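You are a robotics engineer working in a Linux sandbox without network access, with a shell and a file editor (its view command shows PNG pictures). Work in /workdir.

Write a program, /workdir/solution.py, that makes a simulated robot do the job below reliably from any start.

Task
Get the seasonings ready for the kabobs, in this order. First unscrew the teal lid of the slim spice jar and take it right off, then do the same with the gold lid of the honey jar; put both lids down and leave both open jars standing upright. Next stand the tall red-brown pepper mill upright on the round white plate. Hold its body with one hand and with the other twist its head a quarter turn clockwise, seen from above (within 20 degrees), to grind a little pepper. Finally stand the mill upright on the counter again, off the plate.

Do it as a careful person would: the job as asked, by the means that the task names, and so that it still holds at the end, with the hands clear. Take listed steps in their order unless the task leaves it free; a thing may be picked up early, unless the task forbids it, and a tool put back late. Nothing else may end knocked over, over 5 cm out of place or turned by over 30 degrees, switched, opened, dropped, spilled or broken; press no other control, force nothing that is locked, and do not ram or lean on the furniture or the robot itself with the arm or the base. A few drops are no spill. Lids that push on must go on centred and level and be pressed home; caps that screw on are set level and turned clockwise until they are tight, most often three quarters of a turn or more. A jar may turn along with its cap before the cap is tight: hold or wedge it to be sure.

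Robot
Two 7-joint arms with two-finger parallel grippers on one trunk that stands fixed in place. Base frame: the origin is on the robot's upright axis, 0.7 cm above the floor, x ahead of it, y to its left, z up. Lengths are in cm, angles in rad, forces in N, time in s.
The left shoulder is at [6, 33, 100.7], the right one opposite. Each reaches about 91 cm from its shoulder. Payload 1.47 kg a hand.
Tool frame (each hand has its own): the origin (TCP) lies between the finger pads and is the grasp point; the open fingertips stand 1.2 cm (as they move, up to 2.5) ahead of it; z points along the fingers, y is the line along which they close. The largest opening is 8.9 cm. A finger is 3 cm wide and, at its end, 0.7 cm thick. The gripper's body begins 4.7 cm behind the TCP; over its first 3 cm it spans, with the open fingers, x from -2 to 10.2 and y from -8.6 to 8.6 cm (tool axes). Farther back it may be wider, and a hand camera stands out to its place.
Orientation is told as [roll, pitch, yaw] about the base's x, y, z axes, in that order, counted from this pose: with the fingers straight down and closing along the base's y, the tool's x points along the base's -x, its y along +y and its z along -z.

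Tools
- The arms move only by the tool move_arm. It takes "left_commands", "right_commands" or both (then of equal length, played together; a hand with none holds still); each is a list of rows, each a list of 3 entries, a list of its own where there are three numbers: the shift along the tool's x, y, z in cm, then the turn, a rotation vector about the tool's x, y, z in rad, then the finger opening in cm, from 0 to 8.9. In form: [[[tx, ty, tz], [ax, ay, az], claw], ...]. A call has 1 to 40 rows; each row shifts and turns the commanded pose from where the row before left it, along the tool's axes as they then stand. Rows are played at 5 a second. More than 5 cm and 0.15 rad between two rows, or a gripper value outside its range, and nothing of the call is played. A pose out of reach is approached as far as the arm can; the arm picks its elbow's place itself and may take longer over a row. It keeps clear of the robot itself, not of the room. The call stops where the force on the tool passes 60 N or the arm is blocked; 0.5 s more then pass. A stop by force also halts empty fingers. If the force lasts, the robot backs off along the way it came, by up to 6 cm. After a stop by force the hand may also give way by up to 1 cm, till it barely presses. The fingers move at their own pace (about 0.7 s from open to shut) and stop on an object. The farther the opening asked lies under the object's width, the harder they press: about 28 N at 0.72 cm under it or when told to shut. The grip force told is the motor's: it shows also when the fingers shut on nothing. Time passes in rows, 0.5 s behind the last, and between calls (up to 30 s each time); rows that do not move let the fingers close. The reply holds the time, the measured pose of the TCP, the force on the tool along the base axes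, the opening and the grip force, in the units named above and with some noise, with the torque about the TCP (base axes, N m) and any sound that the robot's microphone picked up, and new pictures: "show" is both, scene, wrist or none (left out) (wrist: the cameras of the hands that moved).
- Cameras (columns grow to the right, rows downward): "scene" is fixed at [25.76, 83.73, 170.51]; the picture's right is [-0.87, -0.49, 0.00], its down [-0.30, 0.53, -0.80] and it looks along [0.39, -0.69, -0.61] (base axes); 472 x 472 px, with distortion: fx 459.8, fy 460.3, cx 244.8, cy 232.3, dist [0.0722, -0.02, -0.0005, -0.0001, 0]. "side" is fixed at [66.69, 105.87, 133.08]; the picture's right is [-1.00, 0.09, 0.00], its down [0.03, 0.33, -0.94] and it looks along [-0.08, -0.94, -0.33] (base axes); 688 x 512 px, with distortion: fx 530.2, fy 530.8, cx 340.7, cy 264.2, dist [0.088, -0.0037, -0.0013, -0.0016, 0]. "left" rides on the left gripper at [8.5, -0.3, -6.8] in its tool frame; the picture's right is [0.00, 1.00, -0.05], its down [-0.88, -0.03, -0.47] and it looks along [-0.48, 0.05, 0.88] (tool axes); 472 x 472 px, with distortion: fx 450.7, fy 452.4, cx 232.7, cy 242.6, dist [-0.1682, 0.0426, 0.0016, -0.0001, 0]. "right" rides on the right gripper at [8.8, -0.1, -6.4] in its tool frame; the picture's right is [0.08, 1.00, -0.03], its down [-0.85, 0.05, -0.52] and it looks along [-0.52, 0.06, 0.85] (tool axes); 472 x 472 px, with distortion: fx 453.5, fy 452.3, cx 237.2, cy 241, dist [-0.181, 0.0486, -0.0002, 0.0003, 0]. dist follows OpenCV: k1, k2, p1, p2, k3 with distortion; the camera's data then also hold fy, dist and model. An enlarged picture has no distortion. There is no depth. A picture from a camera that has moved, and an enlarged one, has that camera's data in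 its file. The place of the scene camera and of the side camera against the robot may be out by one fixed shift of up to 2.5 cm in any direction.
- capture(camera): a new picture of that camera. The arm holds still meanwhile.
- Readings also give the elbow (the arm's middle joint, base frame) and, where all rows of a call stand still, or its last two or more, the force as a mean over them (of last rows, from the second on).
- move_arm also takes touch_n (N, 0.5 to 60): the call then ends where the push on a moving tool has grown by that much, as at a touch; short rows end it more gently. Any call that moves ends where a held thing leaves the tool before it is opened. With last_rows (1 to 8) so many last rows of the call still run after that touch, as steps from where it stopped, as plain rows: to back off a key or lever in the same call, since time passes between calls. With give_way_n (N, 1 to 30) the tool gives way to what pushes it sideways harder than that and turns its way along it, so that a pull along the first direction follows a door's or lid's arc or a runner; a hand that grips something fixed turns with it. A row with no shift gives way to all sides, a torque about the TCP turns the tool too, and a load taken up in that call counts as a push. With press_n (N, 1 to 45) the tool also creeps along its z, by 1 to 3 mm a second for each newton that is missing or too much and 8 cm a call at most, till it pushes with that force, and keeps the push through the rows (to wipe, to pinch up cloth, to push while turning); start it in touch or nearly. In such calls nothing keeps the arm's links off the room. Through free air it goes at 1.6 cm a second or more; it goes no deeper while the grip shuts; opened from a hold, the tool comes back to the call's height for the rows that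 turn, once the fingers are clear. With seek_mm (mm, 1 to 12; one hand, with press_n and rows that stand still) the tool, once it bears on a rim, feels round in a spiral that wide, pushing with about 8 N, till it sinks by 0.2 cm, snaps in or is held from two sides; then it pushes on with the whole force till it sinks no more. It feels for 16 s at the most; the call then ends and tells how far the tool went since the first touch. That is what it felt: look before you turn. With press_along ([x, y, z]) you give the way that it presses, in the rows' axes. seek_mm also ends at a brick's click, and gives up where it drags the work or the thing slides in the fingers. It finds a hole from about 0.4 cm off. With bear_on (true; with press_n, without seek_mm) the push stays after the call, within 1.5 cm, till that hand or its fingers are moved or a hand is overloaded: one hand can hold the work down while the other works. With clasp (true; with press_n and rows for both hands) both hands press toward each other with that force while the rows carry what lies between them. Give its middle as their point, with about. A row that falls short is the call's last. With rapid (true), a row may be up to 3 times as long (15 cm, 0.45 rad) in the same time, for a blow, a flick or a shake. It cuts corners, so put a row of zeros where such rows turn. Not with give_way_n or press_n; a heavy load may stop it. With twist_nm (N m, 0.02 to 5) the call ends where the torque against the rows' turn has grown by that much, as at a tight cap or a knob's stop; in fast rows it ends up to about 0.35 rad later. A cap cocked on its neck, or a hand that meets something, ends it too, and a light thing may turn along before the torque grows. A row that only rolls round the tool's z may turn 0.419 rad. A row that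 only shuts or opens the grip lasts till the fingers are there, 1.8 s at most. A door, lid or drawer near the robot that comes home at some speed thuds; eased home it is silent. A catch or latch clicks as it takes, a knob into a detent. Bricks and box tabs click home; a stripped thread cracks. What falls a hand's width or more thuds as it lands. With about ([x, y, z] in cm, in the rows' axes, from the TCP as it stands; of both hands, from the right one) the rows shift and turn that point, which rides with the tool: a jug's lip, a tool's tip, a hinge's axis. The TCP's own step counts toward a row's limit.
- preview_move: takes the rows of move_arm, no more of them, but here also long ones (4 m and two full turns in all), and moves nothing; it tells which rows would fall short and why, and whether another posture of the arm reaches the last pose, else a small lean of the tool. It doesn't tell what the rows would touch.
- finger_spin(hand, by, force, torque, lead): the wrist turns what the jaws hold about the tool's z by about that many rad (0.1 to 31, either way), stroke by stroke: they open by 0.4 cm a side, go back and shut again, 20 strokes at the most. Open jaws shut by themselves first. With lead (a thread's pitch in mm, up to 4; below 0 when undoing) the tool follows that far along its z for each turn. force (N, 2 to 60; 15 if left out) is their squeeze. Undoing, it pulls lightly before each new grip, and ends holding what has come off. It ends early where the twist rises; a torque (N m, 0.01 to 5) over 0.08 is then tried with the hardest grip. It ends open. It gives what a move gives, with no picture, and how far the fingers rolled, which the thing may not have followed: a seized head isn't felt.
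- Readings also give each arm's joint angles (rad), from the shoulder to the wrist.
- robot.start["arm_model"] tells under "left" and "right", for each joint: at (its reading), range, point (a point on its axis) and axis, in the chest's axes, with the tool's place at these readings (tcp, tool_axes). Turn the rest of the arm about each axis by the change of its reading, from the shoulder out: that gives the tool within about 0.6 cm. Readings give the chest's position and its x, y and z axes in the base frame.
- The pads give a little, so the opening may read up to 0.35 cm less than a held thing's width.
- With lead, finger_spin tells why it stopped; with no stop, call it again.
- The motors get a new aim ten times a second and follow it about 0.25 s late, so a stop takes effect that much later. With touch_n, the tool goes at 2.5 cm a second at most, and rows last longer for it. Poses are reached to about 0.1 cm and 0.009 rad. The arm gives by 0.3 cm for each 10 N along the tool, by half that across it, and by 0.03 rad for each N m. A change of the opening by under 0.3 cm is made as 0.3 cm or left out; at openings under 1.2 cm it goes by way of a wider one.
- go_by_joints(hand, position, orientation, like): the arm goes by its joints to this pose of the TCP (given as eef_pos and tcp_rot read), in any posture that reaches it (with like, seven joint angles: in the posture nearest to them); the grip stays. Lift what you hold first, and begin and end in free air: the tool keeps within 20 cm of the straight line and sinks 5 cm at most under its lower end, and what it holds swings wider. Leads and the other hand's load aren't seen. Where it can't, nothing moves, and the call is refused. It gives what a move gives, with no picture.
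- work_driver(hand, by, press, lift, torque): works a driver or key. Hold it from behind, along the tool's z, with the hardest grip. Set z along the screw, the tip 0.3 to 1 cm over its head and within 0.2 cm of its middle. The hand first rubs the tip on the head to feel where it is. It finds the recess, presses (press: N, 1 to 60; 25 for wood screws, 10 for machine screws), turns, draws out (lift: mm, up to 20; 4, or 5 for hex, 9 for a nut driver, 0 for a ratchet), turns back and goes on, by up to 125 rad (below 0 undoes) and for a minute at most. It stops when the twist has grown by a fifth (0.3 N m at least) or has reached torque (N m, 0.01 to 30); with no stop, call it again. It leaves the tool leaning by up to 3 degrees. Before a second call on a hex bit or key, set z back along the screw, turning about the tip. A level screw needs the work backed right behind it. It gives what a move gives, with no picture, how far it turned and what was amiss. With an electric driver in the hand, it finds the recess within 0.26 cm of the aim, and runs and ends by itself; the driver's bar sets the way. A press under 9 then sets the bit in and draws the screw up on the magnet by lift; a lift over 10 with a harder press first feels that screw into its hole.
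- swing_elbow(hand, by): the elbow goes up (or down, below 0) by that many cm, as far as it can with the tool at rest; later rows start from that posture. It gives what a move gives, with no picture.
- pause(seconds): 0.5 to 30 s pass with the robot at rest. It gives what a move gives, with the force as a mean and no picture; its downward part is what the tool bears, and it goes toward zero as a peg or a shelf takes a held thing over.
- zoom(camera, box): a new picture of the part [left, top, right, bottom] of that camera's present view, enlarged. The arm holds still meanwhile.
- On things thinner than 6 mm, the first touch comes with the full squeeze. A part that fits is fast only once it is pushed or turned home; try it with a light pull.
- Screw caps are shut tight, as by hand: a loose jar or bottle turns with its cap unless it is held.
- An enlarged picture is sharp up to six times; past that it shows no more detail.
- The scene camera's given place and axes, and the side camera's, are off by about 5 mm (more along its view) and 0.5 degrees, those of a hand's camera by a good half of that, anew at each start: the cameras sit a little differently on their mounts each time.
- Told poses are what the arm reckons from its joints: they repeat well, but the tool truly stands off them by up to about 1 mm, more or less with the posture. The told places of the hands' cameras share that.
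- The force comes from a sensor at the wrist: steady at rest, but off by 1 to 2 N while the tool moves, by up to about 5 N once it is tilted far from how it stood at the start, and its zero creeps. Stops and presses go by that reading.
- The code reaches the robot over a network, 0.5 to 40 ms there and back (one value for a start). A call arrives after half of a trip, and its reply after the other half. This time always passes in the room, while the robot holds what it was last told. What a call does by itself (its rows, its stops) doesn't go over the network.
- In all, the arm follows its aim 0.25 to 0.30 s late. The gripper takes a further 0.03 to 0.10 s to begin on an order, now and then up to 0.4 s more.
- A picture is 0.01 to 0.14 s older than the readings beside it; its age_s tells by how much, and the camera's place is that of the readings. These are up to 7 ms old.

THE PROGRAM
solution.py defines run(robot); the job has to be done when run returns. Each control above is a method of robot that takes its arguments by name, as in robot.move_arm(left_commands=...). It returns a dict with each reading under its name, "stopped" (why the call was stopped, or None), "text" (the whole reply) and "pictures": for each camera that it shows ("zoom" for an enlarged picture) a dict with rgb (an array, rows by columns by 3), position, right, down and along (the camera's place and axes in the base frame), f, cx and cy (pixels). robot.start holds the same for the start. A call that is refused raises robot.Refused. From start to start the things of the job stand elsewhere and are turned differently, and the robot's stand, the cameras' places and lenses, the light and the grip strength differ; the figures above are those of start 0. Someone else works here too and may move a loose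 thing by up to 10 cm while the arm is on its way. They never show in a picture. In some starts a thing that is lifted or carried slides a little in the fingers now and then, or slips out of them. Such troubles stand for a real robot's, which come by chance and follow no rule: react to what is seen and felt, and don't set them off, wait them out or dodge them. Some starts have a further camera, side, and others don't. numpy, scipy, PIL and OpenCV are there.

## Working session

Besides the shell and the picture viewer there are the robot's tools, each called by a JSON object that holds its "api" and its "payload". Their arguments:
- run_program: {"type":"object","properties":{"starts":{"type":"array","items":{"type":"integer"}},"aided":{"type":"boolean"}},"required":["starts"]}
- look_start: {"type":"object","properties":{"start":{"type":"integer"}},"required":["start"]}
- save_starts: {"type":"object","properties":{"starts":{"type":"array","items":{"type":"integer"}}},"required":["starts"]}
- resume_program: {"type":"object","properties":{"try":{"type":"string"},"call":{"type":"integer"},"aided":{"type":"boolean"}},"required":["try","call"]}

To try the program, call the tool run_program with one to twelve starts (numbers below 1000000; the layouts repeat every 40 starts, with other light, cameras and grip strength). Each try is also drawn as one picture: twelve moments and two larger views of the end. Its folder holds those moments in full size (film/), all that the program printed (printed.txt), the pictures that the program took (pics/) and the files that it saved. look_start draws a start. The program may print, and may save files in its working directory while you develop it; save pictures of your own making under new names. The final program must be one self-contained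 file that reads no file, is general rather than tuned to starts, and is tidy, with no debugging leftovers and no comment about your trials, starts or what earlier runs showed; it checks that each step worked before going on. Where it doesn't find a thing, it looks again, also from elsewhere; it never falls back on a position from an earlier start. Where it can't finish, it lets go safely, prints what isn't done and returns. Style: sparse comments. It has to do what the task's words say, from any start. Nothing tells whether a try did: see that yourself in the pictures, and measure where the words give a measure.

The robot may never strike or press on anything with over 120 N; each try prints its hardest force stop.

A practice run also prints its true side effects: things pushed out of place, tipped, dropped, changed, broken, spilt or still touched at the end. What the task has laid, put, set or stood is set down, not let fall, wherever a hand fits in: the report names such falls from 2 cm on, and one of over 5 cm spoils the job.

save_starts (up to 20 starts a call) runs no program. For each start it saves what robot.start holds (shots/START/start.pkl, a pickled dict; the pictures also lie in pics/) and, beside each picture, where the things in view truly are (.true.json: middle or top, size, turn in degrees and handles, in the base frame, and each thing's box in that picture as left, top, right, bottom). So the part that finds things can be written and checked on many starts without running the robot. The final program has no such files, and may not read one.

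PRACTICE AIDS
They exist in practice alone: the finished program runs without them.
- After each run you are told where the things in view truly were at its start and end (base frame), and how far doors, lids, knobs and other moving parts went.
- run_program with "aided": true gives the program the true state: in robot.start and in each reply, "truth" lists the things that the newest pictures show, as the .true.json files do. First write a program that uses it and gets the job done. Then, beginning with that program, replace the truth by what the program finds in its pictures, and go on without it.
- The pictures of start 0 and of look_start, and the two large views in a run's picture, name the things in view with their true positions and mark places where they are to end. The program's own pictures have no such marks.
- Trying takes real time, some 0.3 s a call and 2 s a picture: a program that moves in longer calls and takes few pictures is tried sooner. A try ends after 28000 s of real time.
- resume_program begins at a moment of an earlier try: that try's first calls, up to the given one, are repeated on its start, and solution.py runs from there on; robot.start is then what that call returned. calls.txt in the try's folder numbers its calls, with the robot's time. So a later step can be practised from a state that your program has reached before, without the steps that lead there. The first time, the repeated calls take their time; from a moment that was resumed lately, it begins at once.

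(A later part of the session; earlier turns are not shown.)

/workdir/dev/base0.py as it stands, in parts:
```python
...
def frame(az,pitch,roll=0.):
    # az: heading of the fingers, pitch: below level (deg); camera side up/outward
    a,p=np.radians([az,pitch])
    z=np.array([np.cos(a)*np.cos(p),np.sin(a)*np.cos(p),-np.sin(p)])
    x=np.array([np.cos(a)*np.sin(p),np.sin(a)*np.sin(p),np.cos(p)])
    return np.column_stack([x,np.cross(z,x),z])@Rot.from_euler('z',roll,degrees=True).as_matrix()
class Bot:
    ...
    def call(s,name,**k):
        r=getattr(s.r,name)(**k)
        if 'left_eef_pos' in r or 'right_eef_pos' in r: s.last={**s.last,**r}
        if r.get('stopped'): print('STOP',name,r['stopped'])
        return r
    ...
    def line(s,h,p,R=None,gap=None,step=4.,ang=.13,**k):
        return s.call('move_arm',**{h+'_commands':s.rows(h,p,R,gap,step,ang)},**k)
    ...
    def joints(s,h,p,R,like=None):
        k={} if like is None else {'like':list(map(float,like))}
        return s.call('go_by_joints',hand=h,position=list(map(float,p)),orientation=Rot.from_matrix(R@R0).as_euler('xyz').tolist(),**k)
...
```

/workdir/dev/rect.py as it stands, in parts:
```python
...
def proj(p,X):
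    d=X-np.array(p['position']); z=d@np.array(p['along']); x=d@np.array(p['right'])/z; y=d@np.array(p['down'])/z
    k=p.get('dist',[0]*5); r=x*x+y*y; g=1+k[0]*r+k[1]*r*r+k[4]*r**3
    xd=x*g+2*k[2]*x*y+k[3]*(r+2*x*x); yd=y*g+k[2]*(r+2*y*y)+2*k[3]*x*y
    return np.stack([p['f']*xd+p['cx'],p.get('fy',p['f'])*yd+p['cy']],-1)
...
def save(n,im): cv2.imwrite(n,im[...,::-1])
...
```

```bash
cd /workdir && cat > dev/e5.py <<'E'
def run(robot):
    b=Bot(robot)
    T=[t for t in robot.start['truth'] if t['name']=='long counter'][0]
    a=np.radians(T['yaw']); n=np.array([np.cos(a),np.sin(a)]); u=np.array([-n[1],n[0]]); e=n@T['top'][:2]-35.15
    SH={'left':np.array([6.,33]),'right':np.array([6.,-33])}
    truth=list(robot.start['truth'])
    def pose(h,t):
        d=np.array(t)-SH[h]; rho=np.linalg.norm(d); az=np.degrees(np.arctan2(d[1],d[0])); rc=min(rho,66)
        R=frame(az,np.degrees(np.arctan2(47,rho-rc))-30)
        return np.array([*(SH[h]+d/rho*rc),138.5])-R@[8.6,0,-6.6],R
    def look(h,t,first=False):
        p,R=pose(h,t)
        if first: b.joints(h,p,R,like=[0,0,0,1.3,0,1.2,0])
        else: b.line(h,p,R,step=4.9,ang=.148)
        r=b.call('capture',camera=h); p=r['pictures'][h]; p['cam']=h; p['pose']=b.pose(h); p['q']=b.last[h+'_joint angles']; b.pics.append(p); truth.extend(r['truth'])
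    pts=[n*(e+14)+u*s for s in np.arange(-88,90,16)]
    pts=[p for p in pts if min(np.linalg.norm(p-s) for s in SH.values())<82 and abs(p[1])<75 and p[0]>20]
    if abs(T['yaw'])>20: pts+=[np.array([62.,y]) for y in(8,24)]
    L=sorted([p for p in pts if p[1]>0],key=lambda p:p@u); Rr=sorted([p for p in pts if p[1]<=0],key=lambda p:p@u)
    p,R=b.pose('right'); b.line('right',[p[0],p[1],131],R)
    look('right',Rr[0],True)
    for i,t in enumerate(L): look('left',t,i==0)
    for t in Rr[1:]: look('right',t)
    pickle.dump((b.pics,truth,robot.start['pictures']),open('pics.pkl','wb'))
E
cat dev/base0.py dev/e5.py > solution.py
```

```text
(no output)
```

{"api": "run_program", "payload": {"starts": [40,41,42,43,45,46,49,52,62,65,74,78], "aided": true}}

```text
start 40: the program ran to its end; ended at 20 s after 21 calls; force stops 0; side effects: none; picture: runs/007_start40/film.png
truly, at the start (base frame, cm): spice jar middle [60.0, 10.9, 95.7], turned 20.0 degrees; honey jar middle [72.2, -6.0, 95.5], turned 77.0 degrees; pepper mill middle [67.9, -37.8, 100.6], turned 44.0 degrees; side plate middle [66.3, 44.6, 91.7], turned -26.0 degrees; head of the pepper mill middle [67.9, -37.8, 111.8], turned to -0.0 degrees (shut 0.0, open 360.0); long counter top [87.6, -4.3, 90.7], turned 0.0 degrees; lid middle [60.0, 10.9, 100.2], turned 20.0 degrees
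truly, at the end (base frame, cm): spice jar middle [60.0, 10.9, 95.7], turned 20.0 degrees; honey jar middle [72.2, -6.0, 95.5], turned 77.0 degrees; pepper mill middle [67.9, -37.8, 100.6], turned 44.0 degrees; side plate middle [66.3, 44.6, 91.7], turned -26.0 degrees; head of the pepper mill middle [67.9, -37.8, 111.8], turned to -0.0 degrees (shut 0.0, open 360.0); long counter top [87.6, -4.3, 90.7], turned 0.0 degrees; lid middle [72.2, -6.0, 100.0], turned 77.0 degrees; lid middle [60.0, 10.9, 100.2], turned 20.0 degrees; mixing bowl middle [91.4, -13.5, 96.5], turned 0.0 degrees
truly, parts that move: head of the pepper mill turns from 0 (shut) to 360 (open) degrees: -0 at the start, -0 to -0 on the way, -0 at the end; kitchen scale tare button slides from 0 (shut) to 2 (open) mm: -0 at the start, -0 to -0 on the way, -0 at the end

start 41: the program ran to its end; ended at 18 s after 19 calls; force stops 0; side effects: none; picture: runs/007_start41/film.png
truly, at the start (base frame, cm): spice jar middle [59.5, 24.5, 96.5], turned -29.0 degrees; honey jar middle [56.5, 6.4, 96.3], turned -72.0 degrees; pepper mill middle [59.7, -21.6, 101.3], turned 94.0 degrees; side plate middle [57.7, 42.1, 92.4], turned -82.0 degrees; head of the pepper mill middle [59.7, -21.6, 112.6], turned to -0.0 degrees (shut 0.0, open 360.0); long counter top [86.8, 8.3, 91.5], turned 6.0 degrees; lid middle [59.5, 24.5, 100.9], turned -29.0 degrees; lid middle [56.5, 6.4, 100.7], turned -72.0 degrees
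truly, at the end (base frame, cm): spice jar middle [59.5, 24.5, 96.5], turned -29.0 degrees; honey jar middle [56.5, 6.4, 96.3], turned -72.0 degrees; pepper mill middle [59.7, -21.6, 101.3], turned 94.0 degrees; side plate middle [57.7, 42.1, 92.4], turned -82.0 degrees; head of the pepper mill middle [59.7, -21.6, 112.6], turned to -0.0 degrees (shut 0.0, open 360.0); long counter top [86.8, 8.3, 91.5], turned 6.0 degrees; lid middle [56.5, 6.4, 100.7], turned -72.0 degrees; lid middle [59.5, 24.5, 100.9], turned -29.0 degrees; mixing bowl middle [91.7, -0.5, 97.2], turned 6.0 degrees
truly, parts that move: head of the pepper mill turns from 0 (shut) to 360 (open) degrees: -0 at the start, -0 to -0 on the way, -0 at the end; kitchen scale tare button slides from 0 (shut) to 2 (open) mm: -0 at the start, -0 to -0 on the way, -0 at the end

start 42: the program ran to its end; ended at 18 s after 19 calls; force stops 0; side effects: none; picture: runs/007_start42/film.png
truly, at the start (base frame, cm): spice jar middle [67.0, 4.4, 96.3], turned -83.0 degrees; honey jar middle [65.7, -13.1, 96.1], turned 131.0 degrees; pepper mill middle [63.8, -24.5, 101.1], turned 112.0 degrees; side plate middle [64.6, 32.3, 92.3], turned 77.0 degrees; head of the pepper mill middle [63.8, -24.5, 112.4], turned to -0.0 degrees (shut 0.0, open 360.0); long counter top [85.1, -12.1, 91.3], turned -6.0 degrees
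truly, at the end (base frame, cm): spice jar middle [67.0, 4.4, 96.3], turned -83.0 degrees; honey jar middle [65.7, -13.1, 96.1], turned 131.0 degrees; pepper mill middle [63.8, -24.5, 101.1], turned 112.0 degrees; side plate middle [64.6, 32.3, 92.3], turned 77.0 degrees; head of the pepper mill middle [63.8, -24.5, 112.4], turned to -0.0 degrees (shut 0.0, open 360.0); long counter top [85.1, -12.1, 91.3], turned -6.0 degrees; lid middle [65.7, -13.1, 100.5], turned 131.0 degrees; lid middle [67.0, 4.4, 100.7], turned -83.0 degrees; mixing bowl middle [87.9, -21.7, 97.0], turned -6.0 degrees
truly, parts that move: head of the pepper mill turns from 0 (shut) to 360 (open) degrees: -0 at the start, -0 to -0 on the way, -0 at the end; kitchen scale tare button slides from 0 (shut) to 2 (open) mm: -0 at the start, -0 to -0 on the way, -0 at the end

start 43: the program ran to its end; ended at 18 s after 19 calls; force stops 0; side effects: none; picture: runs/007_start43/film.png
truly, at the start (base frame, cm): spice jar middle [79.7, 20.8, 95.9], turned -31.0 degrees; honey jar middle [60.9, 12.6, 95.7], turned 145.0 degrees; pepper mill middle [74.6, -29.2, 100.7], turned -104.0 degrees; side plate middle [64.8, 49.4, 91.8], turned 76.0 degrees; head of the pepper mill middle [74.6, -29.2, 112.0], turned to -0.0 degrees (shut 0.0, open 360.0); long counter top [89.8, -5.0, 90.9], turned -4.0 degrees
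truly, at the end (base frame, cm): spice jar middle [79.7, 20.8, 95.9], turned -31.0 degrees; honey jar middle [60.9, 12.6, 95.7], turned 145.0 degrees; pepper mill middle [74.6, -29.2, 100.7], turned -104.0 degrees; side plate middle [64.8, 49.4, 91.8], turned 76.0 degrees; head of the pepper mill middle [74.6, -29.2, 112.0], turned to -0.0 degrees (shut 0.0, open 360.0); long counter top [89.8, -5.0, 90.9], turned -4.0 degrees; lid middle [60.9, 12.6, 100.2], turned 145.0 degrees; mixing bowl middle [93.0, -14.5, 96.7], turned -4.0 degrees
truly, parts that move: head of the pepper mill turns from 0 (shut) to 360 (open) degrees: -0 at the start, -0 to -0 on the way, -0 at the end; kitchen scale tare button slides from 0 (shut) to 2 (open) mm: -0 at the start, -0 to -0 on the way, -0 at the end

start 45: the program ran to its end; ended at 19 s after 19 calls; force stops 0; side effects: none; picture: runs/007_start45/film.png
truly, at the start (base frame, cm): spice jar middle [53.7, 17.5, 96.3], turned -109.0 degrees; honey jar middle [70.5, 9.7, 96.1], turned 9.0 degrees; pepper mill middle [57.2, 5.4, 101.1], turned 57.0 degrees; side plate middle [58.7, 36.1, 92.3], turned -87.0 degrees; head of the pepper mill middle [57.2, 5.4, 112.4], turned to -0.0 degrees (shut 0.0, open 360.0); long counter top [84.9, 7.3, 91.3], turned 7.0 degrees; lid middle [53.7, 17.5, 100.7], turned -109.0 degrees; lid middle [70.5, 9.7, 100.5], turned 9.0 degrees
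truly, at the end (base frame, cm): spice jar middle [53.7, 17.5, 96.3], turned -109.0 degrees; honey jar middle [70.5, 9.7, 96.1], turned 9.0 degrees; pepper mill middle [57.2, 5.4, 101.1], turned 57.0 degrees; side plate middle [58.7, 36.1, 92.3], turned -87.0 degrees; head of the pepper mill middle [57.2, 5.4, 112.4], turned to -0.0 degrees (shut 0.0, open 360.0); lid middle [70.5, 9.7, 100.5], turned 9.0 degrees; lid middle [53.7, 17.5, 100.7], turned -109.0 degrees; mixing bowl middle [89.8, -1.4, 97.0], turned 7.0 degrees
truly, parts that move: head of the pepper mill turns from 0 (shut) to 360 (open) degrees: -0 at the start, -0 to -0 on the way, -0 at the end; kitchen scale tare button slides from 0 (shut) to 2 (open) mm: -0 at the start, -0 to -0 on the way, -0 at the end

start 46: the program ran to its end; ended at 18 s after 19 calls; force stops 0; side effects: none; picture: runs/007_start46/film.png
truly, at the start (base frame, cm): spice jar middle [54.5, 25.6, 95.8], turned -70.0 degrees; honey jar middle [66.9, 3.3, 95.6], turned -126.0 degrees; pepper mill middle [57.9, -17.6, 100.7], turned -88.0 degrees; side plate middle [53.2, 56.1, 91.8], turned -43.0 degrees; head of the pepper mill middle [57.9, -17.6, 112.0], turned to -0.0 degrees (shut 0.0, open 360.0); long counter top [85.0, 2.2, 90.9], turned 6.0 degrees; lid middle [66.9, 3.3, 100.1], turned -126.0 degrees; lid middle [54.5, 25.6, 100.3], turned -70.0 degrees
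truly, at the end (base frame, cm): spice jar middle [54.5, 25.6, 95.8], turned -70.0 degrees; honey jar middle [66.9, 3.3, 95.6], turned -126.0 degrees; pepper mill middle [57.9, -17.6, 100.7], turned -88.0 degrees; side plate middle [53.2, 56.1, 91.8], turned -43.0 degrees; head of the pepper mill middle [57.9, -17.6, 112.0], turned to -0.0 degrees (shut 0.0, open 360.0); long counter top [85.0, 2.2, 90.9], turned 6.0 degrees; lid middle [66.9, 3.3, 100.1], turned -126.0 degrees; lid middle [54.5, 25.6, 100.3], turned -70.0 degrees; mixing bowl middle [89.8, -6.7, 96.6], turned 6.0 degrees
truly, parts that move: head of the pepper mill turns from 0 (shut) to 360 (open) degrees: -0 at the start, -0 to -0 on the way, -0 at the end; kitchen scale tare button slides from 0 (shut) to 2 (open) mm: -0 at the start, -0 to -0 on the way, -0 at the end

start 49: the program ran to its end; ended at 18 s after 17 calls; force stops 0; side effects: none; picture: runs/007_start49/film.png
truly, at the start (base frame, cm): spice jar middle [58.5, -46.8, 95.5], turned -29.0 degrees; honey jar middle [42.0, -42.1, 95.3], turned -62.0 degrees; pepper mill middle [39.3, -57.6, 100.3], turned 125.0 degrees; side plate middle [69.6, -14.6, 91.5], turned 98.0 degrees; head of the pepper mill middle [39.3, -57.6, 111.6], turned to -0.0 degrees (shut 0.0, open 360.0); long counter top [63.1, -60.3, 90.5], turned -39.0 degrees; lid middle [42.0, -42.1, 99.8], turned -62.0 degrees
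truly, at the end (base frame, cm): spice jar middle [58.5, -46.8, 95.5], turned -29.0 degrees; honey jar middle [42.0, -42.1, 95.3], turned -62.0 degrees; pepper mill middle [39.3, -57.6, 100.3], turned 125.0 degrees; side plate middle [69.6, -14.6, 91.5], turned 98.0 degrees; head of the pepper mill middle [39.3, -57.6, 111.6], turned to -0.0 degrees (shut 0.0, open 360.0); lid middle [58.5, -46.8, 100.0], turned -29.0 degrees
truly, parts that move: head of the pepper mill turns from 0 (shut) to 360 (open) degrees: -0 at the start, -0 to -0 on the way, -0 at the end

start 52: the program ran to its end; ended at 20 s after 19 calls; force stops 0; side effects: none; picture: runs/007_start52/film.png
truly, at the start (base frame, cm): spice jar middle [59.6, 5.2, 95.9], turned 32.0 degrees; honey jar middle [65.7, -1.3, 95.7], turned 158.0 degrees; pepper mill middle [71.0, -25.8, 100.7], turned -94.0 degrees; side plate middle [70.3, 26.9, 91.8], turned -110.0 degrees; head of the pepper mill middle [71.0, -25.8, 112.0], turned to 0.0 degrees (shut 0.0, open 360.0); long counter top [87.9, -15.3, 90.9], turned -6.0 degrees; lid middle [59.6, 5.2, 100.3], turned 32.0 degrees
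truly, at the end (base frame, cm): spice jar middle [59.6, 5.2, 95.9], turned 32.0 degrees; honey jar middle [65.7, -1.3, 95.7], turned 158.0 degrees; pepper mill middle [71.0, -25.8, 100.7], turned -94.0 degrees; side plate middle [70.3, 26.9, 91.8], turned -110.0 degrees; head of the pepper mill middle [71.0, -25.8, 112.0], turned to 0.0 degrees (shut 0.0, open 360.0); long counter top [87.9, -15.3, 90.9], turned -6.0 degrees; lid middle [65.7, -1.3, 100.1], turned 158.0 degrees; lid middle [59.6, 5.2, 100.3], turned 32.0 degrees; mixing bowl middle [90.7, -24.9, 96.6], turned -6.0 degrees
truly, parts that move: head of the pepper mill turns from 0 (shut) to 360 (open) degrees: 0 at the start, 0 to 0 on the way, 0 at the end; kitchen scale tare button slides from 0 (shut) to 2 (open) mm: -0 at the start, -0 to -0 on the way, -0 at the end

start 62: the program ran to its end; ended at 15 s after 15 calls; force stops 0; side effects: none; picture: runs/007_start62/film.png
truly, at the start (base frame, cm): spice jar middle [50.3, -44.7, 97.3], turned -17.0 degrees; honey jar middle [40.3, -38.4, 97.1], turned 81.0 degrees; pepper mill middle [42.9, -55.9, 102.2], turned 118.0 degrees; side plate middle [70.8, -12.4, 93.3], turned -37.0 degrees; head of the pepper mill middle [42.9, -55.9, 113.5], turned to -0.0 degrees (shut 0.0, open 360.0); long counter top [61.4, -60.1, 92.3], turned -44.0 degrees; lid middle [40.3, -38.4, 101.6], turned 81.0 degrees; lid middle [50.3, -44.7, 101.8], turned -17.0 degrees
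truly, at the end (base frame, cm): spice jar middle [50.3, -44.7, 97.3], turned -17.0 degrees; honey jar middle [40.3, -38.4, 97.1], turned 81.0 degrees; pepper mill middle [42.9, -55.9, 102.2], turned 118.0 degrees; side plate middle [70.8, -12.4, 93.3], turned -37.0 degrees; head of the pepper mill middle [42.9, -55.9, 113.5], turned to -0.0 degrees (shut 0.0, open 360.0); long counter top [61.4, -60.1, 92.3], turned -44.0 degrees; lid middle [50.3, -44.7, 101.8], turned -17.0 degrees; lid middle [40.3, -38.4, 101.6], turned 81.0 degrees
truly, parts that move: head of the pepper mill turns from 0 (shut) to 360 (open) degrees: -0 at the start, -0 to -0 on the way, -0 at the end

start 65: the program ran to its end; ended at 18 s after 19 calls; force stops 0; side effects: none; picture: runs/007_start65/film.png
truly, at the start (base frame, cm): spice jar middle [72.0, 36.9, 96.5], turned 9.0 degrees; honey jar middle [74.3, 25.7, 96.3], turned -30.0 degrees; pepper mill middle [57.5, -19.1, 101.3], turned 153.0 degrees; side plate middle [68.9, 55.8, 92.4], turned 65.0 degrees; head of the pepper mill middle [57.5, -19.1, 112.6], turned to -0.0 degrees (shut 0.0, open 360.0); long counter top [89.6, 14.3, 91.5], turned -4.0 degrees
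truly, at the end (base frame, cm): spice jar middle [72.0, 36.9, 96.5], turned 9.0 degrees; honey jar middle [74.3, 25.7, 96.3], turned -30.0 degrees; pepper mill middle [57.5, -19.1, 101.3], turned 153.0 degrees; side plate middle [68.9, 55.8, 92.4], turned 65.0 degrees; head of the pepper mill middle [57.5, -19.1, 112.6], turned to -0.0 degrees (shut 0.0, open 360.0); long counter top [89.6, 14.3, 91.5], turned -4.0 degrees; lid middle [72.0, 36.9, 100.9], turned 9.0 degrees; raw beef kabob middle [87.5, -17.8, 93.2]
truly, parts that move: head of the pepper mill turns from 0 (shut) to 360 (open) degrees: -0 at the start, -0 to -0 on the way, -0 at the end; kitchen scale tare button slides from 0 (shut) to 2 (open) mm: -0 at the start, -0 to -0 on the way, -0 at the end

start 74: the program ran to its end; ended at 18 s after 19 calls; force stops 0; side effects: none; picture: runs/007_start74/film.png
truly, at the start (base frame, cm): spice jar middle [64.9, 11.5, 95.9], turned 73.0 degrees; honey jar middle [71.5, -3.6, 95.7], turned 35.0 degrees; pepper mill middle [56.2, -2.6, 100.7], turned 41.0 degrees; side plate middle [60.6, 55.2, 91.8], turned -76.0 degrees; head of the pepper mill middle [56.2, -2.6, 112.0], turned to -0.0 degrees (shut 0.0, open 360.0); long counter top [86.4, 3.8, 90.9], turned 5.0 degrees; lid middle [64.9, 11.5, 100.3], turned 73.0 degrees; lid middle [71.5, -3.6, 100.1], turned 35.0 degrees
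truly, at the end (base frame, cm): spice jar middle [64.9, 11.5, 95.9], turned 73.0 degrees; honey jar middle [71.5, -3.6, 95.7], turned 35.0 degrees; pepper mill middle [56.2, -2.6, 100.7], turned 41.0 degrees; side plate middle [60.6, 55.2, 91.8], turned -76.0 degrees; head of the pepper mill middle [56.2, -2.6, 112.0], turned to -0.0 degrees (shut 0.0, open 360.0); long counter top [86.4, 3.8, 90.9], turned 5.0 degrees; lid middle [71.5, -3.6, 100.1], turned 35.0 degrees; lid middle [64.9, 11.5, 100.3], turned 73.0 degrees; mixing bowl middle [91.0, -5.1, 96.6], turned 5.0 degrees
truly, parts that move: head of the pepper mill turns from 0 (shut) to 360 (open) degrees: -0 at the start, -0 to -0 on the way, -0 at the end; kitchen scale tare button slides from 0 (shut) to 2 (open) mm: -0 at the start, -0 to -0 on the way, -0 at the end

start 78: the program ran to its end; ended at 16 s after 17 calls; force stops 0; side effects: none; picture: runs/007_start78/film.png
truly, at the start (base frame, cm): spice jar middle [61.0, -35.5, 97.1], turned -153.0 degrees; honey jar middle [47.7, -37.8, 96.9], turned 95.0 degrees; pepper mill middle [20.7, -70.4, 101.9], turned 116.0 degrees; side plate middle [66.4, -16.6, 93.1], turned -137.0 degrees; head of the pepper mill middle [20.7, -70.4, 113.2], turned to -0.0 degrees (shut 0.0, open 360.0); long counter top [62.0, -59.6, 92.1], turned -41.0 degrees; lid middle [47.7, -37.8, 101.4], turned 95.0 degrees; lid middle [61.0, -35.5, 101.6], turned -153.0 degrees; mixing bowl middle [58.8, -69.1, 97.9], turned -41.0 degrees; raw kabob mix middle [58.8, -69.1, 94.7]; zucchini strip middle [68.8, -45.0, 93.3], turned 38.0 degrees
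truly, at the end (base frame, cm): spice jar middle [61.0, -35.5, 97.1], turned -153.0 degrees; honey jar middle [47.7, -37.8, 96.9], turned 95.0 degrees; pepper mill middle [20.7, -70.4, 101.9], turned 116.0 degrees; side plate middle [66.4, -16.6, 93.1], turned -137.0 degrees; head of the pepper mill middle [20.7, -70.4, 113.2], turned to -0.0 degrees (shut 0.0, open 360.0); long counter top [62.0, -59.6, 92.1], turned -41.0 degrees; lid middle [61.0, -35.5, 101.6], turned -153.0 degrees; lid middle [47.7, -37.8, 101.4], turned 95.0 degrees
truly, parts that move: head of the pepper mill turns from 0 (shut) to 360 (open) degrees: -0 at the start, -0 to -0 on the way, -0 at the end
```

```bash
cd /workdir; ls runs; df -h . | tail -1
```

```text
003_start0
004_start0
005_start0
006_start0
007_start40
007_start41
007_start42
007_start43
007_start45
007_start46
007_start49
007_start52
007_start62
007_start65
007_start74
007_start78
/dev/vda        252G  1.9G   80G   3% /
```

```bash
cd /workdir && cat > dev/v1.py <<'E'
import numpy as np, cv2, pickle, glob, time, sys
from scipy.spatial.transform import Rotation as Rot
from scipy.optimize import least_squares
from scipy import ndimage as ndi
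sys.path.insert(0,'dev')
class View:
    def __init__(s,pic,hand,pose):
        s.hand=hand; s.tcp,s.tool=pose
        s.rgb=pic['rgb'].astype(np.float32)
        s.K=np.array([[pic['f'],0,pic['cx']],[0,pic.get('fy',pic['f']),pic['cy']],[0,0,1.]])
        s.dist=np.array(pic.get('dist',np.zeros(5)),float)
        s.told=np.array(pic['position'],float),np.column_stack([pic['right'],pic['down'],pic['along']])
        s.correct(np.zeros(6))
    def correct(s,e):
        s.at=s.told[0]+s.told[1]@e[:3]; s.axes=s.told[1]@Rot.from_rotvec(e[3:]).as_matrix()
    def project(s,X):
        d=(np.asarray(X)-s.at)@s.axes; z=np.maximum(d[...,2],.5)
        x,y=d[...,0]/z,d[...,1]/z; r=np.minimum(x*x+y*y,1); k=s.dist
        g=1+r*(k[0]+r*(k[1]+r*k[4]))
        return np.stack([s.K[0,0]*(x*g+2*k[2]*x*y+k[3]*(r+2*x*x))+s.K[0,2],s.K[1,1]*(y*g+k[2]*(r+2*y*y)+2*k[3]*x*y)+s.K[1,2]],-1).astype(np.float32)
    def local(s,X): return (X-s.at)@s.axes
    def hit(s,rays,z):
        d=rays@s.axes.T; return s.at+d*((z-s.at[2])/d[:,2])[:,None]
def load(pat='runs/007_*'):
    for d in sorted(glob.glob(pat)):
        pics,truth,st=pickle.load(open(d+'/pics.pkl','rb'))
        yield d,[View(p,p['cam'],p['pose']) for p in pics],{t['name']:t for t in truth}
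C=.2
X,Y=np.meshgrid(np.arange(0,110,C),np.arange(-100,100,C),indexing='ij')
def blur(a,s): return cv2.GaussianBlur(a,(0,0),s)
def ortho(v,z):
    uv=v.project(np.dstack([X,Y,np.full_like(X,z)]))
    ok=(uv>1).all(-1)&(uv<470).all(-1)
    im=cv2.remap(blur(v.rgb,.8),uv,None,cv2.INTER_LINEAR,borderMode=cv2.BORDER_REPLICATE)
    g=np.log(im@np.float32([.6,.3,.1])+8); g-=blur(g,2.)
    e=np.sqrt(blur(g*g,3.))
    return im,(g/(e+.01)*ok).astype(np.float32),ok,e
def calibrate(V,z0=91.):
    O=[ortho(v,z0) for v in V]; M=[]
    for i in range(len(V)):
        for j in range(i):
            both=ndi.minimum_filter((O[i][2]&O[j][2])[::5,::5],9)[::5,::5]
            a=[];b=[]
            for r,c in np.argwhere(both)*25:
                if min(r,c)<26 or r>X.shape[0]-27 or c>X.shape[1]-27: continue
                s=cv2.matchTemplate(O[j][1][r-25:r+26,c-25:c+26],O[i][1][r-12:r+13,c-12:c+13],cv2.TM_CCORR_NORMED)
                p,q=np.unravel_index(s.argmax(),s.shape)
                if s[p,q]<.6 or not(0<p<26 and 0<q<26) or (s>.7*s[p,q]).sum()>9: continue
                sub=lambda l,m,r:(l-r)/(2*(l-2*m+r))
                a.append([X[r,c],Y[r,c],z0]); b.append([X[r,c]+C*(p-13+sub(*s[p-1:p+2,q])),Y[r,c]+C*(q-13+sub(*s[p,q-1:q+2])),z0])
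            if a: M.append((V[i],V[j],V[i].local(np.array(a)),V[j].local(np.array(b))))
    sig=np.array([.25]*3+[.004]*3)
    def res(x):
        for v in V: v.correct(sig*(x[1:7] if v.hand=='left' else x[7:]))
        return np.concatenate([(p.hit(a,x[0])-q.hit(b,x[0]))[:,:2].ravel()/W for p,q,a,b in M]+[x[1:]*.3])
    x=least_squares(res,np.r_[z0,np.zeros(12)],loss='soft_l1',f_scale=.5).x
    r=res(x)
    return x[0],x[1:]*np.r_[sig,sig],len(r)//2,np.median(abs(r[:-12]))*W
W=.3
if __name__=='__main__':
    for d,V,T in load():
        t=time.time(); z,e,n,r=calibrate(V); print(d,'dz %.2f'%(z-T['long counter']['top'][2]),n,'%.3f'%r,(e*np.tile([1,1,1,57,57,57],2)).round(2),'%.1fs'%(time.time()-t))
E
python3 dev/v1.py
```

```text
runs/007_start40 dz -0.04 243 0.026 [-0.05 -0.07 -0.23 -0.32  0.05  0.07 -0.1  -0.25  0.05 -0.12  0.03 -0.  ] 0.6s
runs/007_start41 dz 0.08 244 0.015 [-0.12 -0.04  0.03 -0.08  0.03  0.1  -0.14 -0.05 -0.33 -0.2   0.4   0.31] 0.4s
runs/007_start42 dz -0.38 252 0.019 [-0.22 -0.17 -0.63 -0.03 -0.07  0.19 -0.13  0.33 -0.3  -0.44 -0.03  0.09] 0.4s
runs/007_start43 dz -0.05 253 0.024 [-0.08  0.13 -0.34 -0.33 -0.06  0.22  0.16  0.52  0.39 -0.09 -0.22  0.1 ] 0.4s
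runs/007_start45 dz -0.12 194 0.028 [-0.03 -0.2   0.75 -0.17 -0.1   0.17  0.03  0.05  0.06 -0.03  0.14  0.27] 0.4s
runs/007_start46 dz 0.58 326 0.035 [-0.16  0.16 -0.8  -0.34  0.2  -0.01 -0.05  0.18 -0.84 -0.28  0.24 -0.13] 0.4s
runs/007_start49 dz -0.06 226 0.033 [-0.13 -0.26  0.    0.07  0.04  0.17 -0.04 -0.03  0.19  0.05  0.09  0.4 ] 0.3s
runs/007_start52 dz 0.08 282 0.024 [-0.13  0.16  0.12  0.1   0.21 -0.09  0.25 -0.03 -0.49 -0.09  0.08 -0.18] 0.4s
runs/007_start62 dz -0.13 151 0.019 [-0.32  0.23  0.   -0.16 -0.17 -0.15 -0.17  0.13  0.1  -0.13 -0.05 -0.1 ] 0.3s
runs/007_start65 dz 0.04 229 0.025 [-0.12  0.04  0.09 -0.12 -0.35  0.22  0.   -0.2   0.35  0.04  0.16 -0.23] 0.4s
runs/007_start74 dz -0.01 259 0.020 [ 0.11 -0.18 -0.11 -0.4   0.29 -0.27  0.05  0.14 -0.48 -0.39  0.04  0.21] 0.5s
runs/007_start78 dz 1.01 135 0.070 [ 0.13  0.13 -1.2  -0.06  0.32 -0.06  0.33  0.37 -0.44 -0.05 -0.26  0.49] 0.4s
```

```bash
cd /workdir && python3 - <<'E'
s=open('dev/v1.py').read()
s=s.replace("""    x=least_squares(res,np.r_[z0,np.zeros(12)],loss='soft_l1',f_scale=.5).x
""","""    x=least_squares(res,np.r_[z0,np.zeros(12)],loss='soft_l1',f_scale=.5).x
    for lim in(.5,.2):
        res(x)
        K=[np.linalg.norm(p.hit(a,x[0])-q.hit(b,x[0]),axis=1)<lim for p,q,a,b in M]
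        M=[(p,q,a[k],b[k]) for (p,q,a,b),k in zip(M,K)]
        x=least_squares(res,x).x
""")
open('dev/v1.py','w').write(s)
E
python3 dev/v1.py
cat > dev/v2.py <<'E'
from v1 import *
from rect import save
out=[]
for d,V,T in load():
    if d[-2:] not in('40','43','45','78','62'): continue
    z,*_=calibrate(V)
    O=[ortho(v,z) for v in V]; best=np.zeros(X.shape,np.float32)
    for i in range(len(V)):
        for j in range(i):
            a,b=O[i][1],O[j][1]
            if (O[i][2]&O[j][2]).any(): best=np.maximum(best,blur(a*b,4)*(O[i][2]&O[j][2]))
    im=np.zeros(X.shape+(3,)); dist=np.full(X.shape,1e9)
    for v,o in zip(V,O):
        dd=np.where(o[2],np.hypot(X-v.at[0],Y-v.at[1]),1e9); im[dd<dist]=o[0][dd<dist]; dist=np.minimum(dd,dist)
    x0=200 if abs(T['long counter']['yaw'])<20 else 50
    out.append(np.hstack([im[x0:500][::-1,::-1],np.dstack([np.clip(best[x0:500][::-1,::-1],0,1)*255]*3)]))
save('pics/a.png',cv2.resize(np.vstack(out).astype(np.uint8),None,fx=.7,fy=.7,interpolation=cv2.INTER_AREA))
E
python3 dev/v2.py
```

```text
runs/007_start40 dz -0.10 234 0.025 [-0.02 -0.09 -0.2  -0.3   0.03  0.09 -0.04 -0.1   0.08  0.05  0.01  0.02] 0.6s
runs/007_start41 dz 0.07 236 0.015 [-0.11 -0.02  0.02 -0.09  0.02  0.09 -0.14 -0.02 -0.31 -0.18  0.38  0.29] 0.4s
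runs/007_start42 dz -0.48 244 0.018 [-0.19 -0.14 -0.56  0.02 -0.07  0.22 -0.09  0.37 -0.21 -0.4  -0.04  0.12] 0.4s
runs/007_start43 dz -0.13 247 0.021 [-0.04  0.19 -0.29 -0.25 -0.09  0.24  0.18  0.51  0.47 -0.11 -0.23  0.12] 0.4s
runs/007_start45 dz -0.05 188 0.028 [ 0.02 -0.2   0.63 -0.17 -0.1   0.2   0.06  0.13  0.02  0.03  0.16  0.31] 0.4s
runs/007_start46 dz 0.40 314 0.035 [-0.13  0.12 -0.68 -0.3   0.19  0.02  0.03  0.31 -0.71 -0.11  0.25 -0.08] 0.4s
runs/007_start49 dz -0.13 213 0.034 [-0.08 -0.28  0.04  0.09  0.01  0.2  -0.05  0.13  0.23  0.22  0.17  0.45] 0.4s
runs/007_start52 dz 0.01 274 0.022 [-0.09  0.23  0.17  0.19  0.18 -0.05  0.28  0.01 -0.41 -0.06  0.08 -0.15] 0.4s
runs/007_start62 dz -0.18 148 0.017 [-0.3   0.22  0.03 -0.17 -0.19 -0.16 -0.21  0.15  0.13 -0.09  0.01 -0.09] 0.3s
runs/007_start65 dz -0.01 217 0.023 [-0.1   0.08  0.08 -0.01 -0.37  0.23  0.   -0.06  0.35  0.23  0.22 -0.2 ] 0.4s
runs/007_start74 dz -0.05 247 0.019 [ 0.11 -0.13 -0.07 -0.33  0.33 -0.25  0.05  0.27 -0.44 -0.25  0.05  0.22] 0.4s
runs/007_start78 dz 0.79 102 0.054 [-0.07  0.29 -0.9   0.    0.31 -0.27  0.1   0.16 -0.22 -0.15 -0.29  0.22] 0.4s
```

View /workdir/pics/a.png

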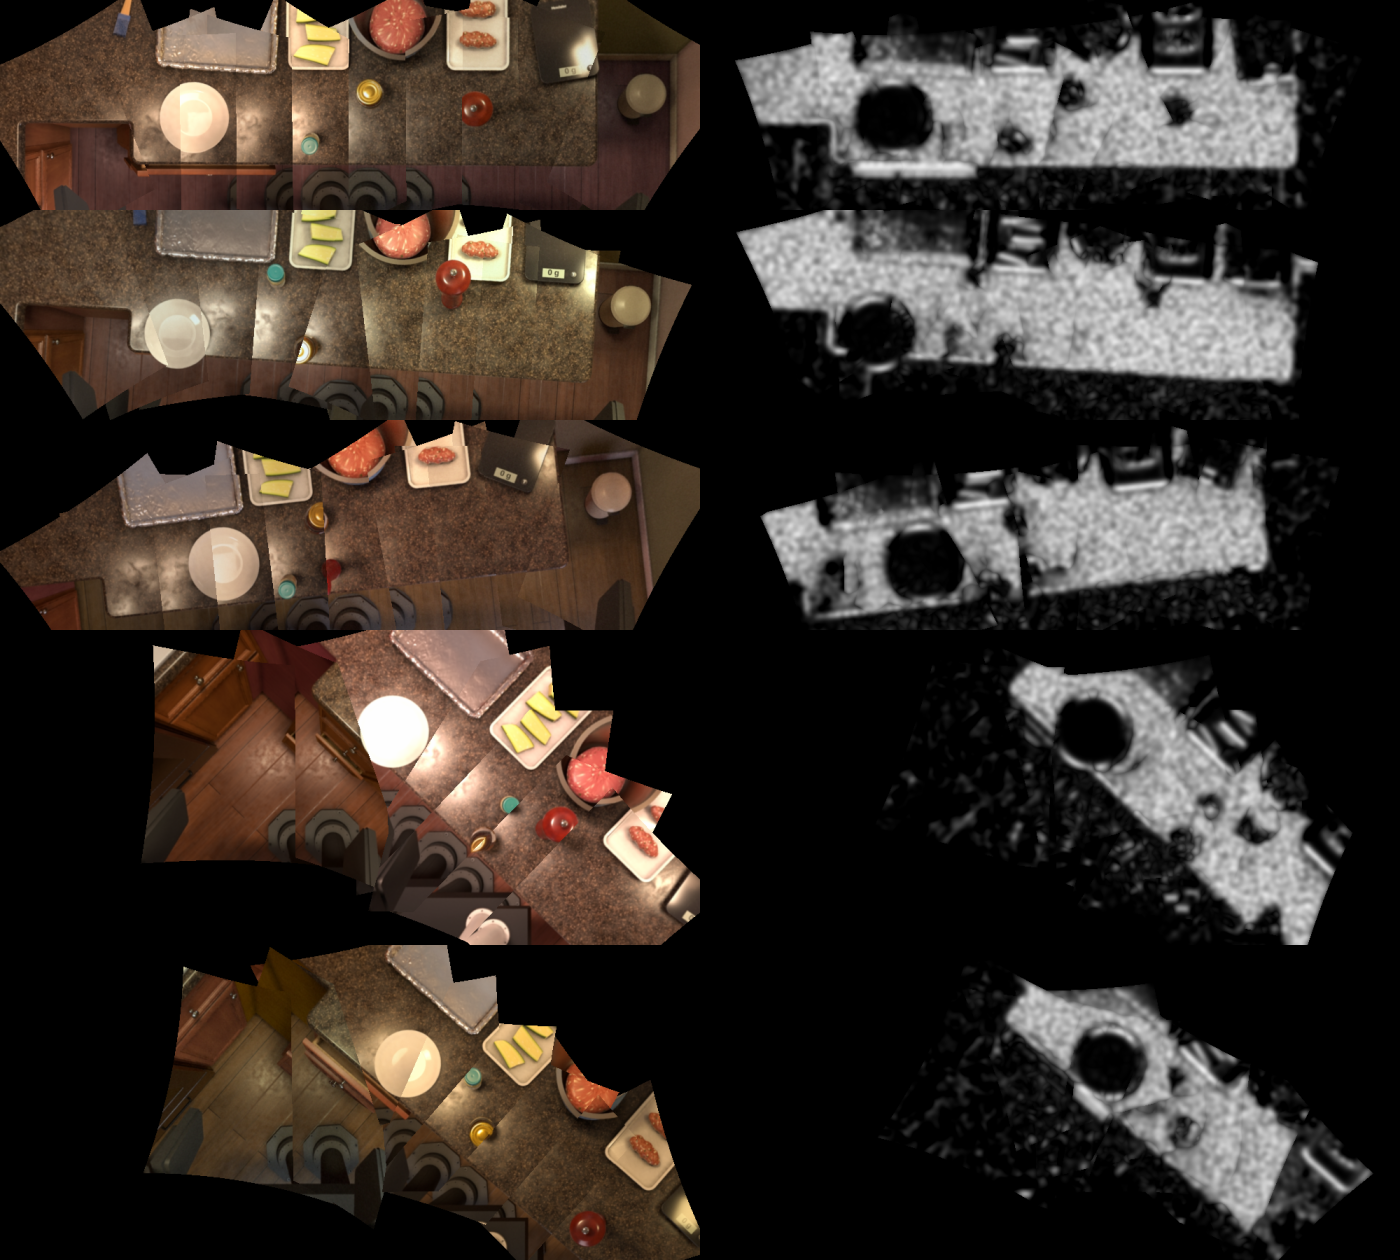

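```bash
cd /workdir && cat > dev/v3.py <<'E'
from v1 import *
from rect import save
rows=[]
for d,V,T in load():
    pics=pickle.load(open(d+'/pics.pkl','rb'))[0]
    print(d[-2:],[p['age_s'] for p in pics],pics[0]['rgb'].shape,pics[0]['f'],pics[-1]['f'],((pics[0]['position']-pics[0]['pose'][0])@pics[0]['pose'][1]).round(1),(pics[0]['along']@pics[0]['pose'][1]).round(2))
    z=T['long counter']['top'][2]; col=[]
    for n,h,r in(('spice jar',10.4,45),('honey jar',10,55),('pepper mill',16,80),('side plate',1.9,115)):
        c=np.array([*T[n]['centre'][:2],z+h])
        vs=sorted(V,key=lambda v:np.linalg.norm(v.project(c)-236))[:2]
        for v in vs:
            col.append(cv2.resize(cv2.getRectSubPix(v.rgb,(2*r,2*r),tuple(map(float,v.project(c)))),(120,120),interpolation=cv2.INTER_AREA))
    rows.append(np.vstack(col))
save('pics/a.png',np.hstack(rows).astype(np.uint8))
E
python3 dev/v3.py
```

```text
40 [0.047, 0.022, 0.046, 0.025, 0.048, 0.021, 0.029, 0.019, 0.032, 0.037] (472, 472, 3) 436.9 436.9 [ 8.6  0.2 -6.3] [-0.49 -0.04  0.87]
41 [0.036, 0.034, 0.015, 0.03, 0.021, 0.044, 0.036, 0.027, 0.018] (472, 472, 3) 405.6 405.6 [ 8.8  0.  -6.6] [-0.58  0.01  0.81]
42 [0.042, 0.049, 0.049, 0.026, 0.036, 0.038, 0.05, 0.027, 0.047] (472, 472, 3) 455.6 455.6 [ 9.4  0.6 -6.7] [-0.57 -0.07  0.82]
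43 [0.05, 0.032, 0.041, 0.03, 0.032, 0.041, 0.046, 0.041, 0.046] (472, 472, 3) 432.0 432.0 [ 9.  -0.2 -6.6] [-0.54  0.05  0.84]
45 [0.038, 0.042, 0.03, 0.041, 0.029, 0.048, 0.026, 0.047, 0.024] (472, 472, 3) 438.3 438.3 [ 8.6  0.3 -6.6] [-0.53  0.03  0.85]
46 [0.101, 0.11, 0.119, 0.095, 0.114, 0.112, 0.121, 0.106, 0.116] (472, 472, 3) 401.1 401.1 [ 8.9 -0.  -6.9] [-0.51 -0.02  0.86]
49 [0.03, 0.023, 0.039, 0.056, 0.038, 0.037, 0.04, 0.044] (472, 472, 3) 390.7 390.7 [ 9.   0.  -6.2] [-0.5  -0.05  0.87]
52 [0.055, 0.028, 0.044, 0.041, 0.051, 0.027, 0.051, 0.034, 0.028] (472, 472, 3) 448.6 448.6 [ 9.1 -0.4 -6.9] [-0.54  0.07  0.84]
62 [0.019, 0.054, 0.054, 0.036, 0.043, 0.05, 0.033] (472, 472, 3) 391.5 391.5 [ 9.5  0.2 -6.7] [-0.56  0.03  0.83]
65 [0.048, 0.023, 0.041, 0.037, 0.026, 0.021, 0.019, 0.038, 0.034] (472, 472, 3) 410.3 410.3 [ 9.4  0.3 -6.8] [-0.53 -0.02  0.85]
74 [0.047, 0.023, 0.03, 0.028, 0.048, 0.043, 0.04, 0.047, 0.045] (472, 472, 3) 439.1 439.1 [ 8.9 -0.1 -6.6] [-0.51  0.03  0.86]
78 [0.099, 0.103, 0.115, 0.103, 0.115, 0.126, 0.112, 0.123] (472, 472, 3) 467.1 467.1 [ 9.5  0.2 -6.7] [-0.52 -0.07  0.85]
```

View /workdir/pics/a.png

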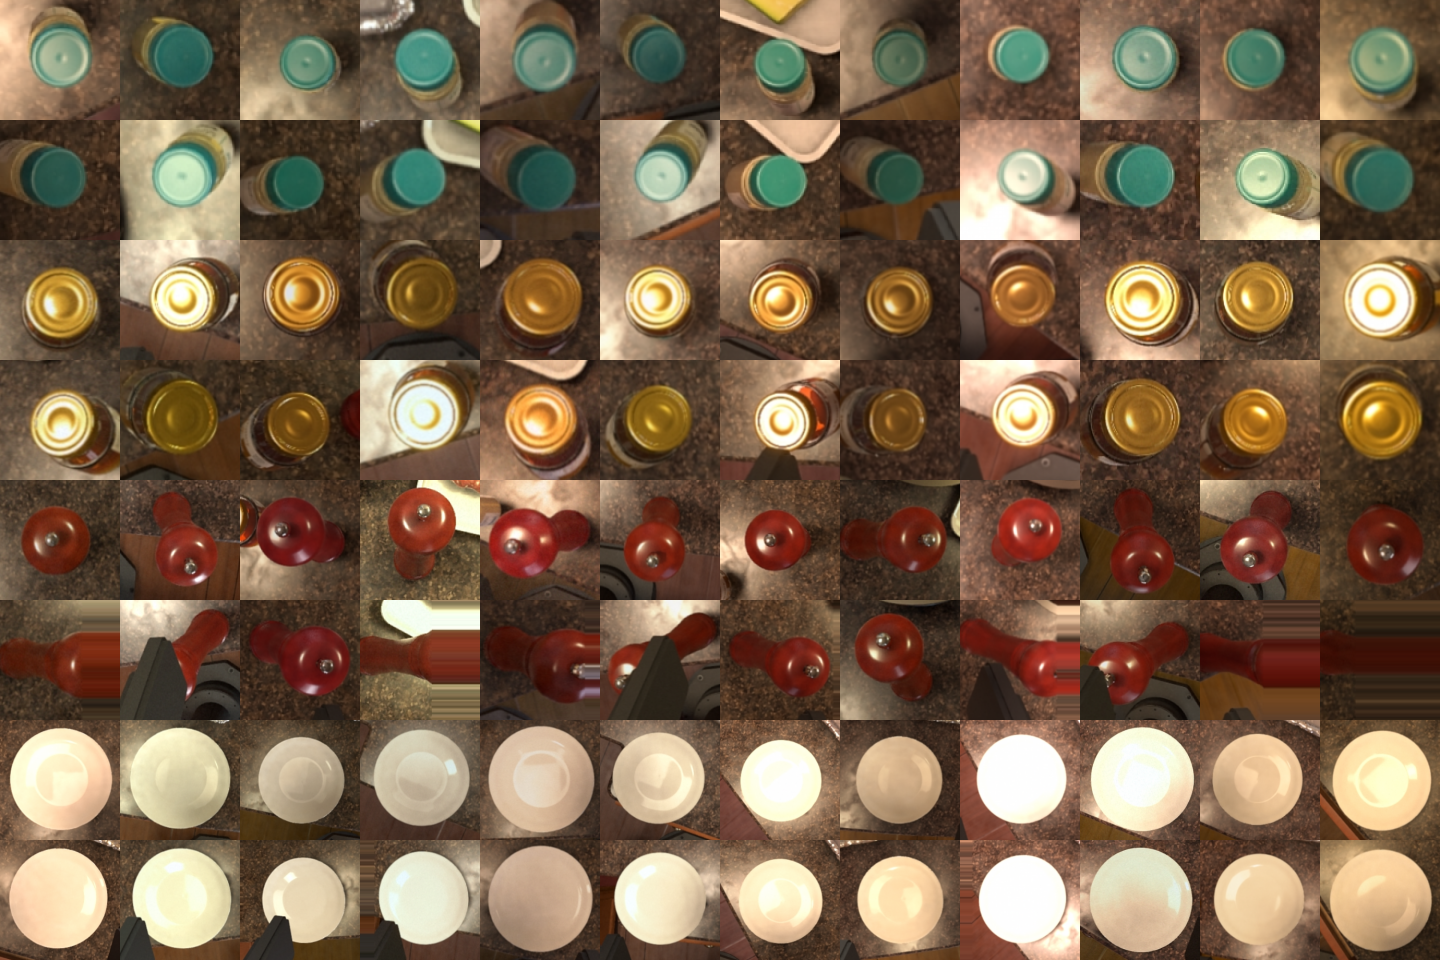

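```bash
cd /workdir && cat > dev/v4.py <<'E'
from v1 import *
rng=np.random.default_rng(0)
S={}
def samp(v,P):
    uv=v.project(P); ok=(uv>2).all(-1)&(uv[:,0]<470)&(uv[:,1]<330); uv=uv[ok].round().astype(int)
    return blur(v.rgb,1.2)[uv[:,1],uv[:,0]]
def disc(c,z,r,n=400):
    a=rng.random(n)*6.28; q=np.sqrt(rng.random(n))*r
    return np.c_[c[0]+q*np.cos(a),c[1]+q*np.sin(a),np.full(n,z)]
for d,V,T in load():
    K=T['long counter']; z=K['top'][2]; a=np.radians(K['yaw']); n=np.array([np.cos(a),np.sin(a),0]); u=np.array([-n[1],n[0],0])
    P=np.array(K['top'])+np.outer(rng.uniform(-33,-10,4000),n)+np.outer(rng.uniform(-60,30,4000),u)
    refs=[]
    for v in V:
        c=samp(v,P)
        if len(c)<200: continue
        ref=np.median(c,0); refs.append(ref.round().astype(int).tolist())
        def add(k,c):
            if len(c)>50:
                L=np.log((c+4)/(ref+4)); S.setdefault(k,[]).append(np.c_[L[:,0]-L[:,1],L[:,1]-L[:,2],L[:,1]])
        add('counter',c)
        for k,h,r in(('spice jar',10.4,1.7),('honey jar',10,2.7),('pepper mill',21,2.5),('pepper mill',8,1.5),('side plate',1.9,8.5)): add(k+str(h),samp(v,disc(T[k]['centre'],z+h,r)))
        add('floor',samp(v,P-n*28))
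    print(d[-2:],refs[:2],refs[-3:])
for k,v in S.items():
    A=np.vstack(v); M=np.array([np.median(a,0) for a in v])
    print(k,'\n px',[np.percentile(A[:,i],[2,10,50,90,98]).round(2).tolist() for i in range(3)],'\n med',M.min(0).round(2),M.max(0).round(2))
E
python3 dev/v4.py
```

```text
40 [[78, 62, 45], [100, 74, 49]] [[81, 61, 44], [96, 75, 56], [104, 85, 65]]
41 [[98, 79, 62], [90, 71, 50]] [[97, 74, 58], [96, 74, 57], [96, 76, 61]]
42 [[79, 57, 40], [75, 56, 36]] [[77, 55, 38], [79, 53, 37], [93, 66, 47]]
43 [[115, 93, 64], [93, 74, 54]] [[111, 89, 60], [120, 98, 67], [117, 96, 68]]
45 [[87, 60, 44], [83, 60, 43]] [[87, 59, 43], [100, 68, 50], [101, 67, 49]]
46 [[100, 74, 57], [90, 68, 49]] [[94, 69, 52], [103, 75, 57], [110, 83, 64]]
49 [[90, 63, 43], [102, 71, 50]] [[111, 81, 59], [126, 96, 72], [113, 82, 60]]
52 [[61, 46, 33], [64, 43, 31]] [[64, 47, 35], [69, 50, 37], [75, 57, 44]]
62 [[109, 74, 56], [127, 85, 66]] [[141, 101, 81], [133, 94, 75], [115, 80, 62]]
65 [[127, 101, 78], [101, 71, 54]] [[94, 69, 51], [94, 68, 50], [89, 65, 47]]
74 [[86, 65, 48], [95, 67, 46]] [[91, 69, 52], [91, 69, 51], [115, 91, 66]]
78 [[70, 48, 30], [73, 52, 32]] [[88, 67, 43], [106, 81, 50], [92, 73, 48]]
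counter 
 px [[-0.23, -0.13, -0.01, 0.06, 0.69], [-0.16, -0.09, -0.01, 0.05, 0.27], [-0.82, -0.4, 0.0, 0.72, 1.08]] 
 med [-0.06 -0.1  -0.  ] [0.05 0.01 0.  ]
spice jar10.4 
 px [[-1.27, -1.08, -0.75, -0.37, -0.18], [-0.23, -0.21, -0.15, -0.05, -0.01], [-0.08, 0.36, 0.65, 0.87, 0.97]] 
 med [-1.27 -0.23 -0.39] [-0.18 -0.02  0.91]
honey jar10 
 px [[-0.35, -0.27, -0.01, 0.12, 0.15], [-0.31, -0.15, 0.47, 0.99, 1.24], [0.01, 0.27, 0.72, 1.19, 1.37]] 
 med [-0.31 -0.28  0.02] [0.14 1.27 1.27]
floor 
 px [[-0.16, -0.12, 0.17, 0.27, 0.31], [-0.22, -0.13, -0.01, 0.66, 0.92], [-0.84, -0.63, -0.42, -0.18, -0.06]] 
 med [-0.11 -0.22 -0.55] [ 0.28  0.87 -0.12]
side plate1.9 
 px [[-0.35, -0.33, -0.22, -0.13, -0.0], [-0.29, -0.23, -0.15, -0.04, -0.01], [-0.02, 0.95, 1.24, 1.42, 1.51]] 
 med [-0.35 -0.23 -0.  ] [-0.01 -0.01  1.47]
pepper mill21 
 px [[-0.17, 0.08, 0.74, 1.0, 1.14], [-0.35, -0.23, 0.03, 0.34, 0.55], [-1.19, -0.92, -0.51, 0.32, 0.96]] 
 med [ 0.58 -0.24 -0.89] [ 0.88  0.59 -0.13]
pepper mill8 
 px [[0.34, 0.55, 0.8, 1.08, 1.25], [-0.25, -0.14, 0.16, 0.42, 0.63], [-1.48, -1.21, -0.87, -0.49, -0.11]] 
 med [ 0.53 -0.22 -1.53] [ 1.3   0.62 -0.37]
```

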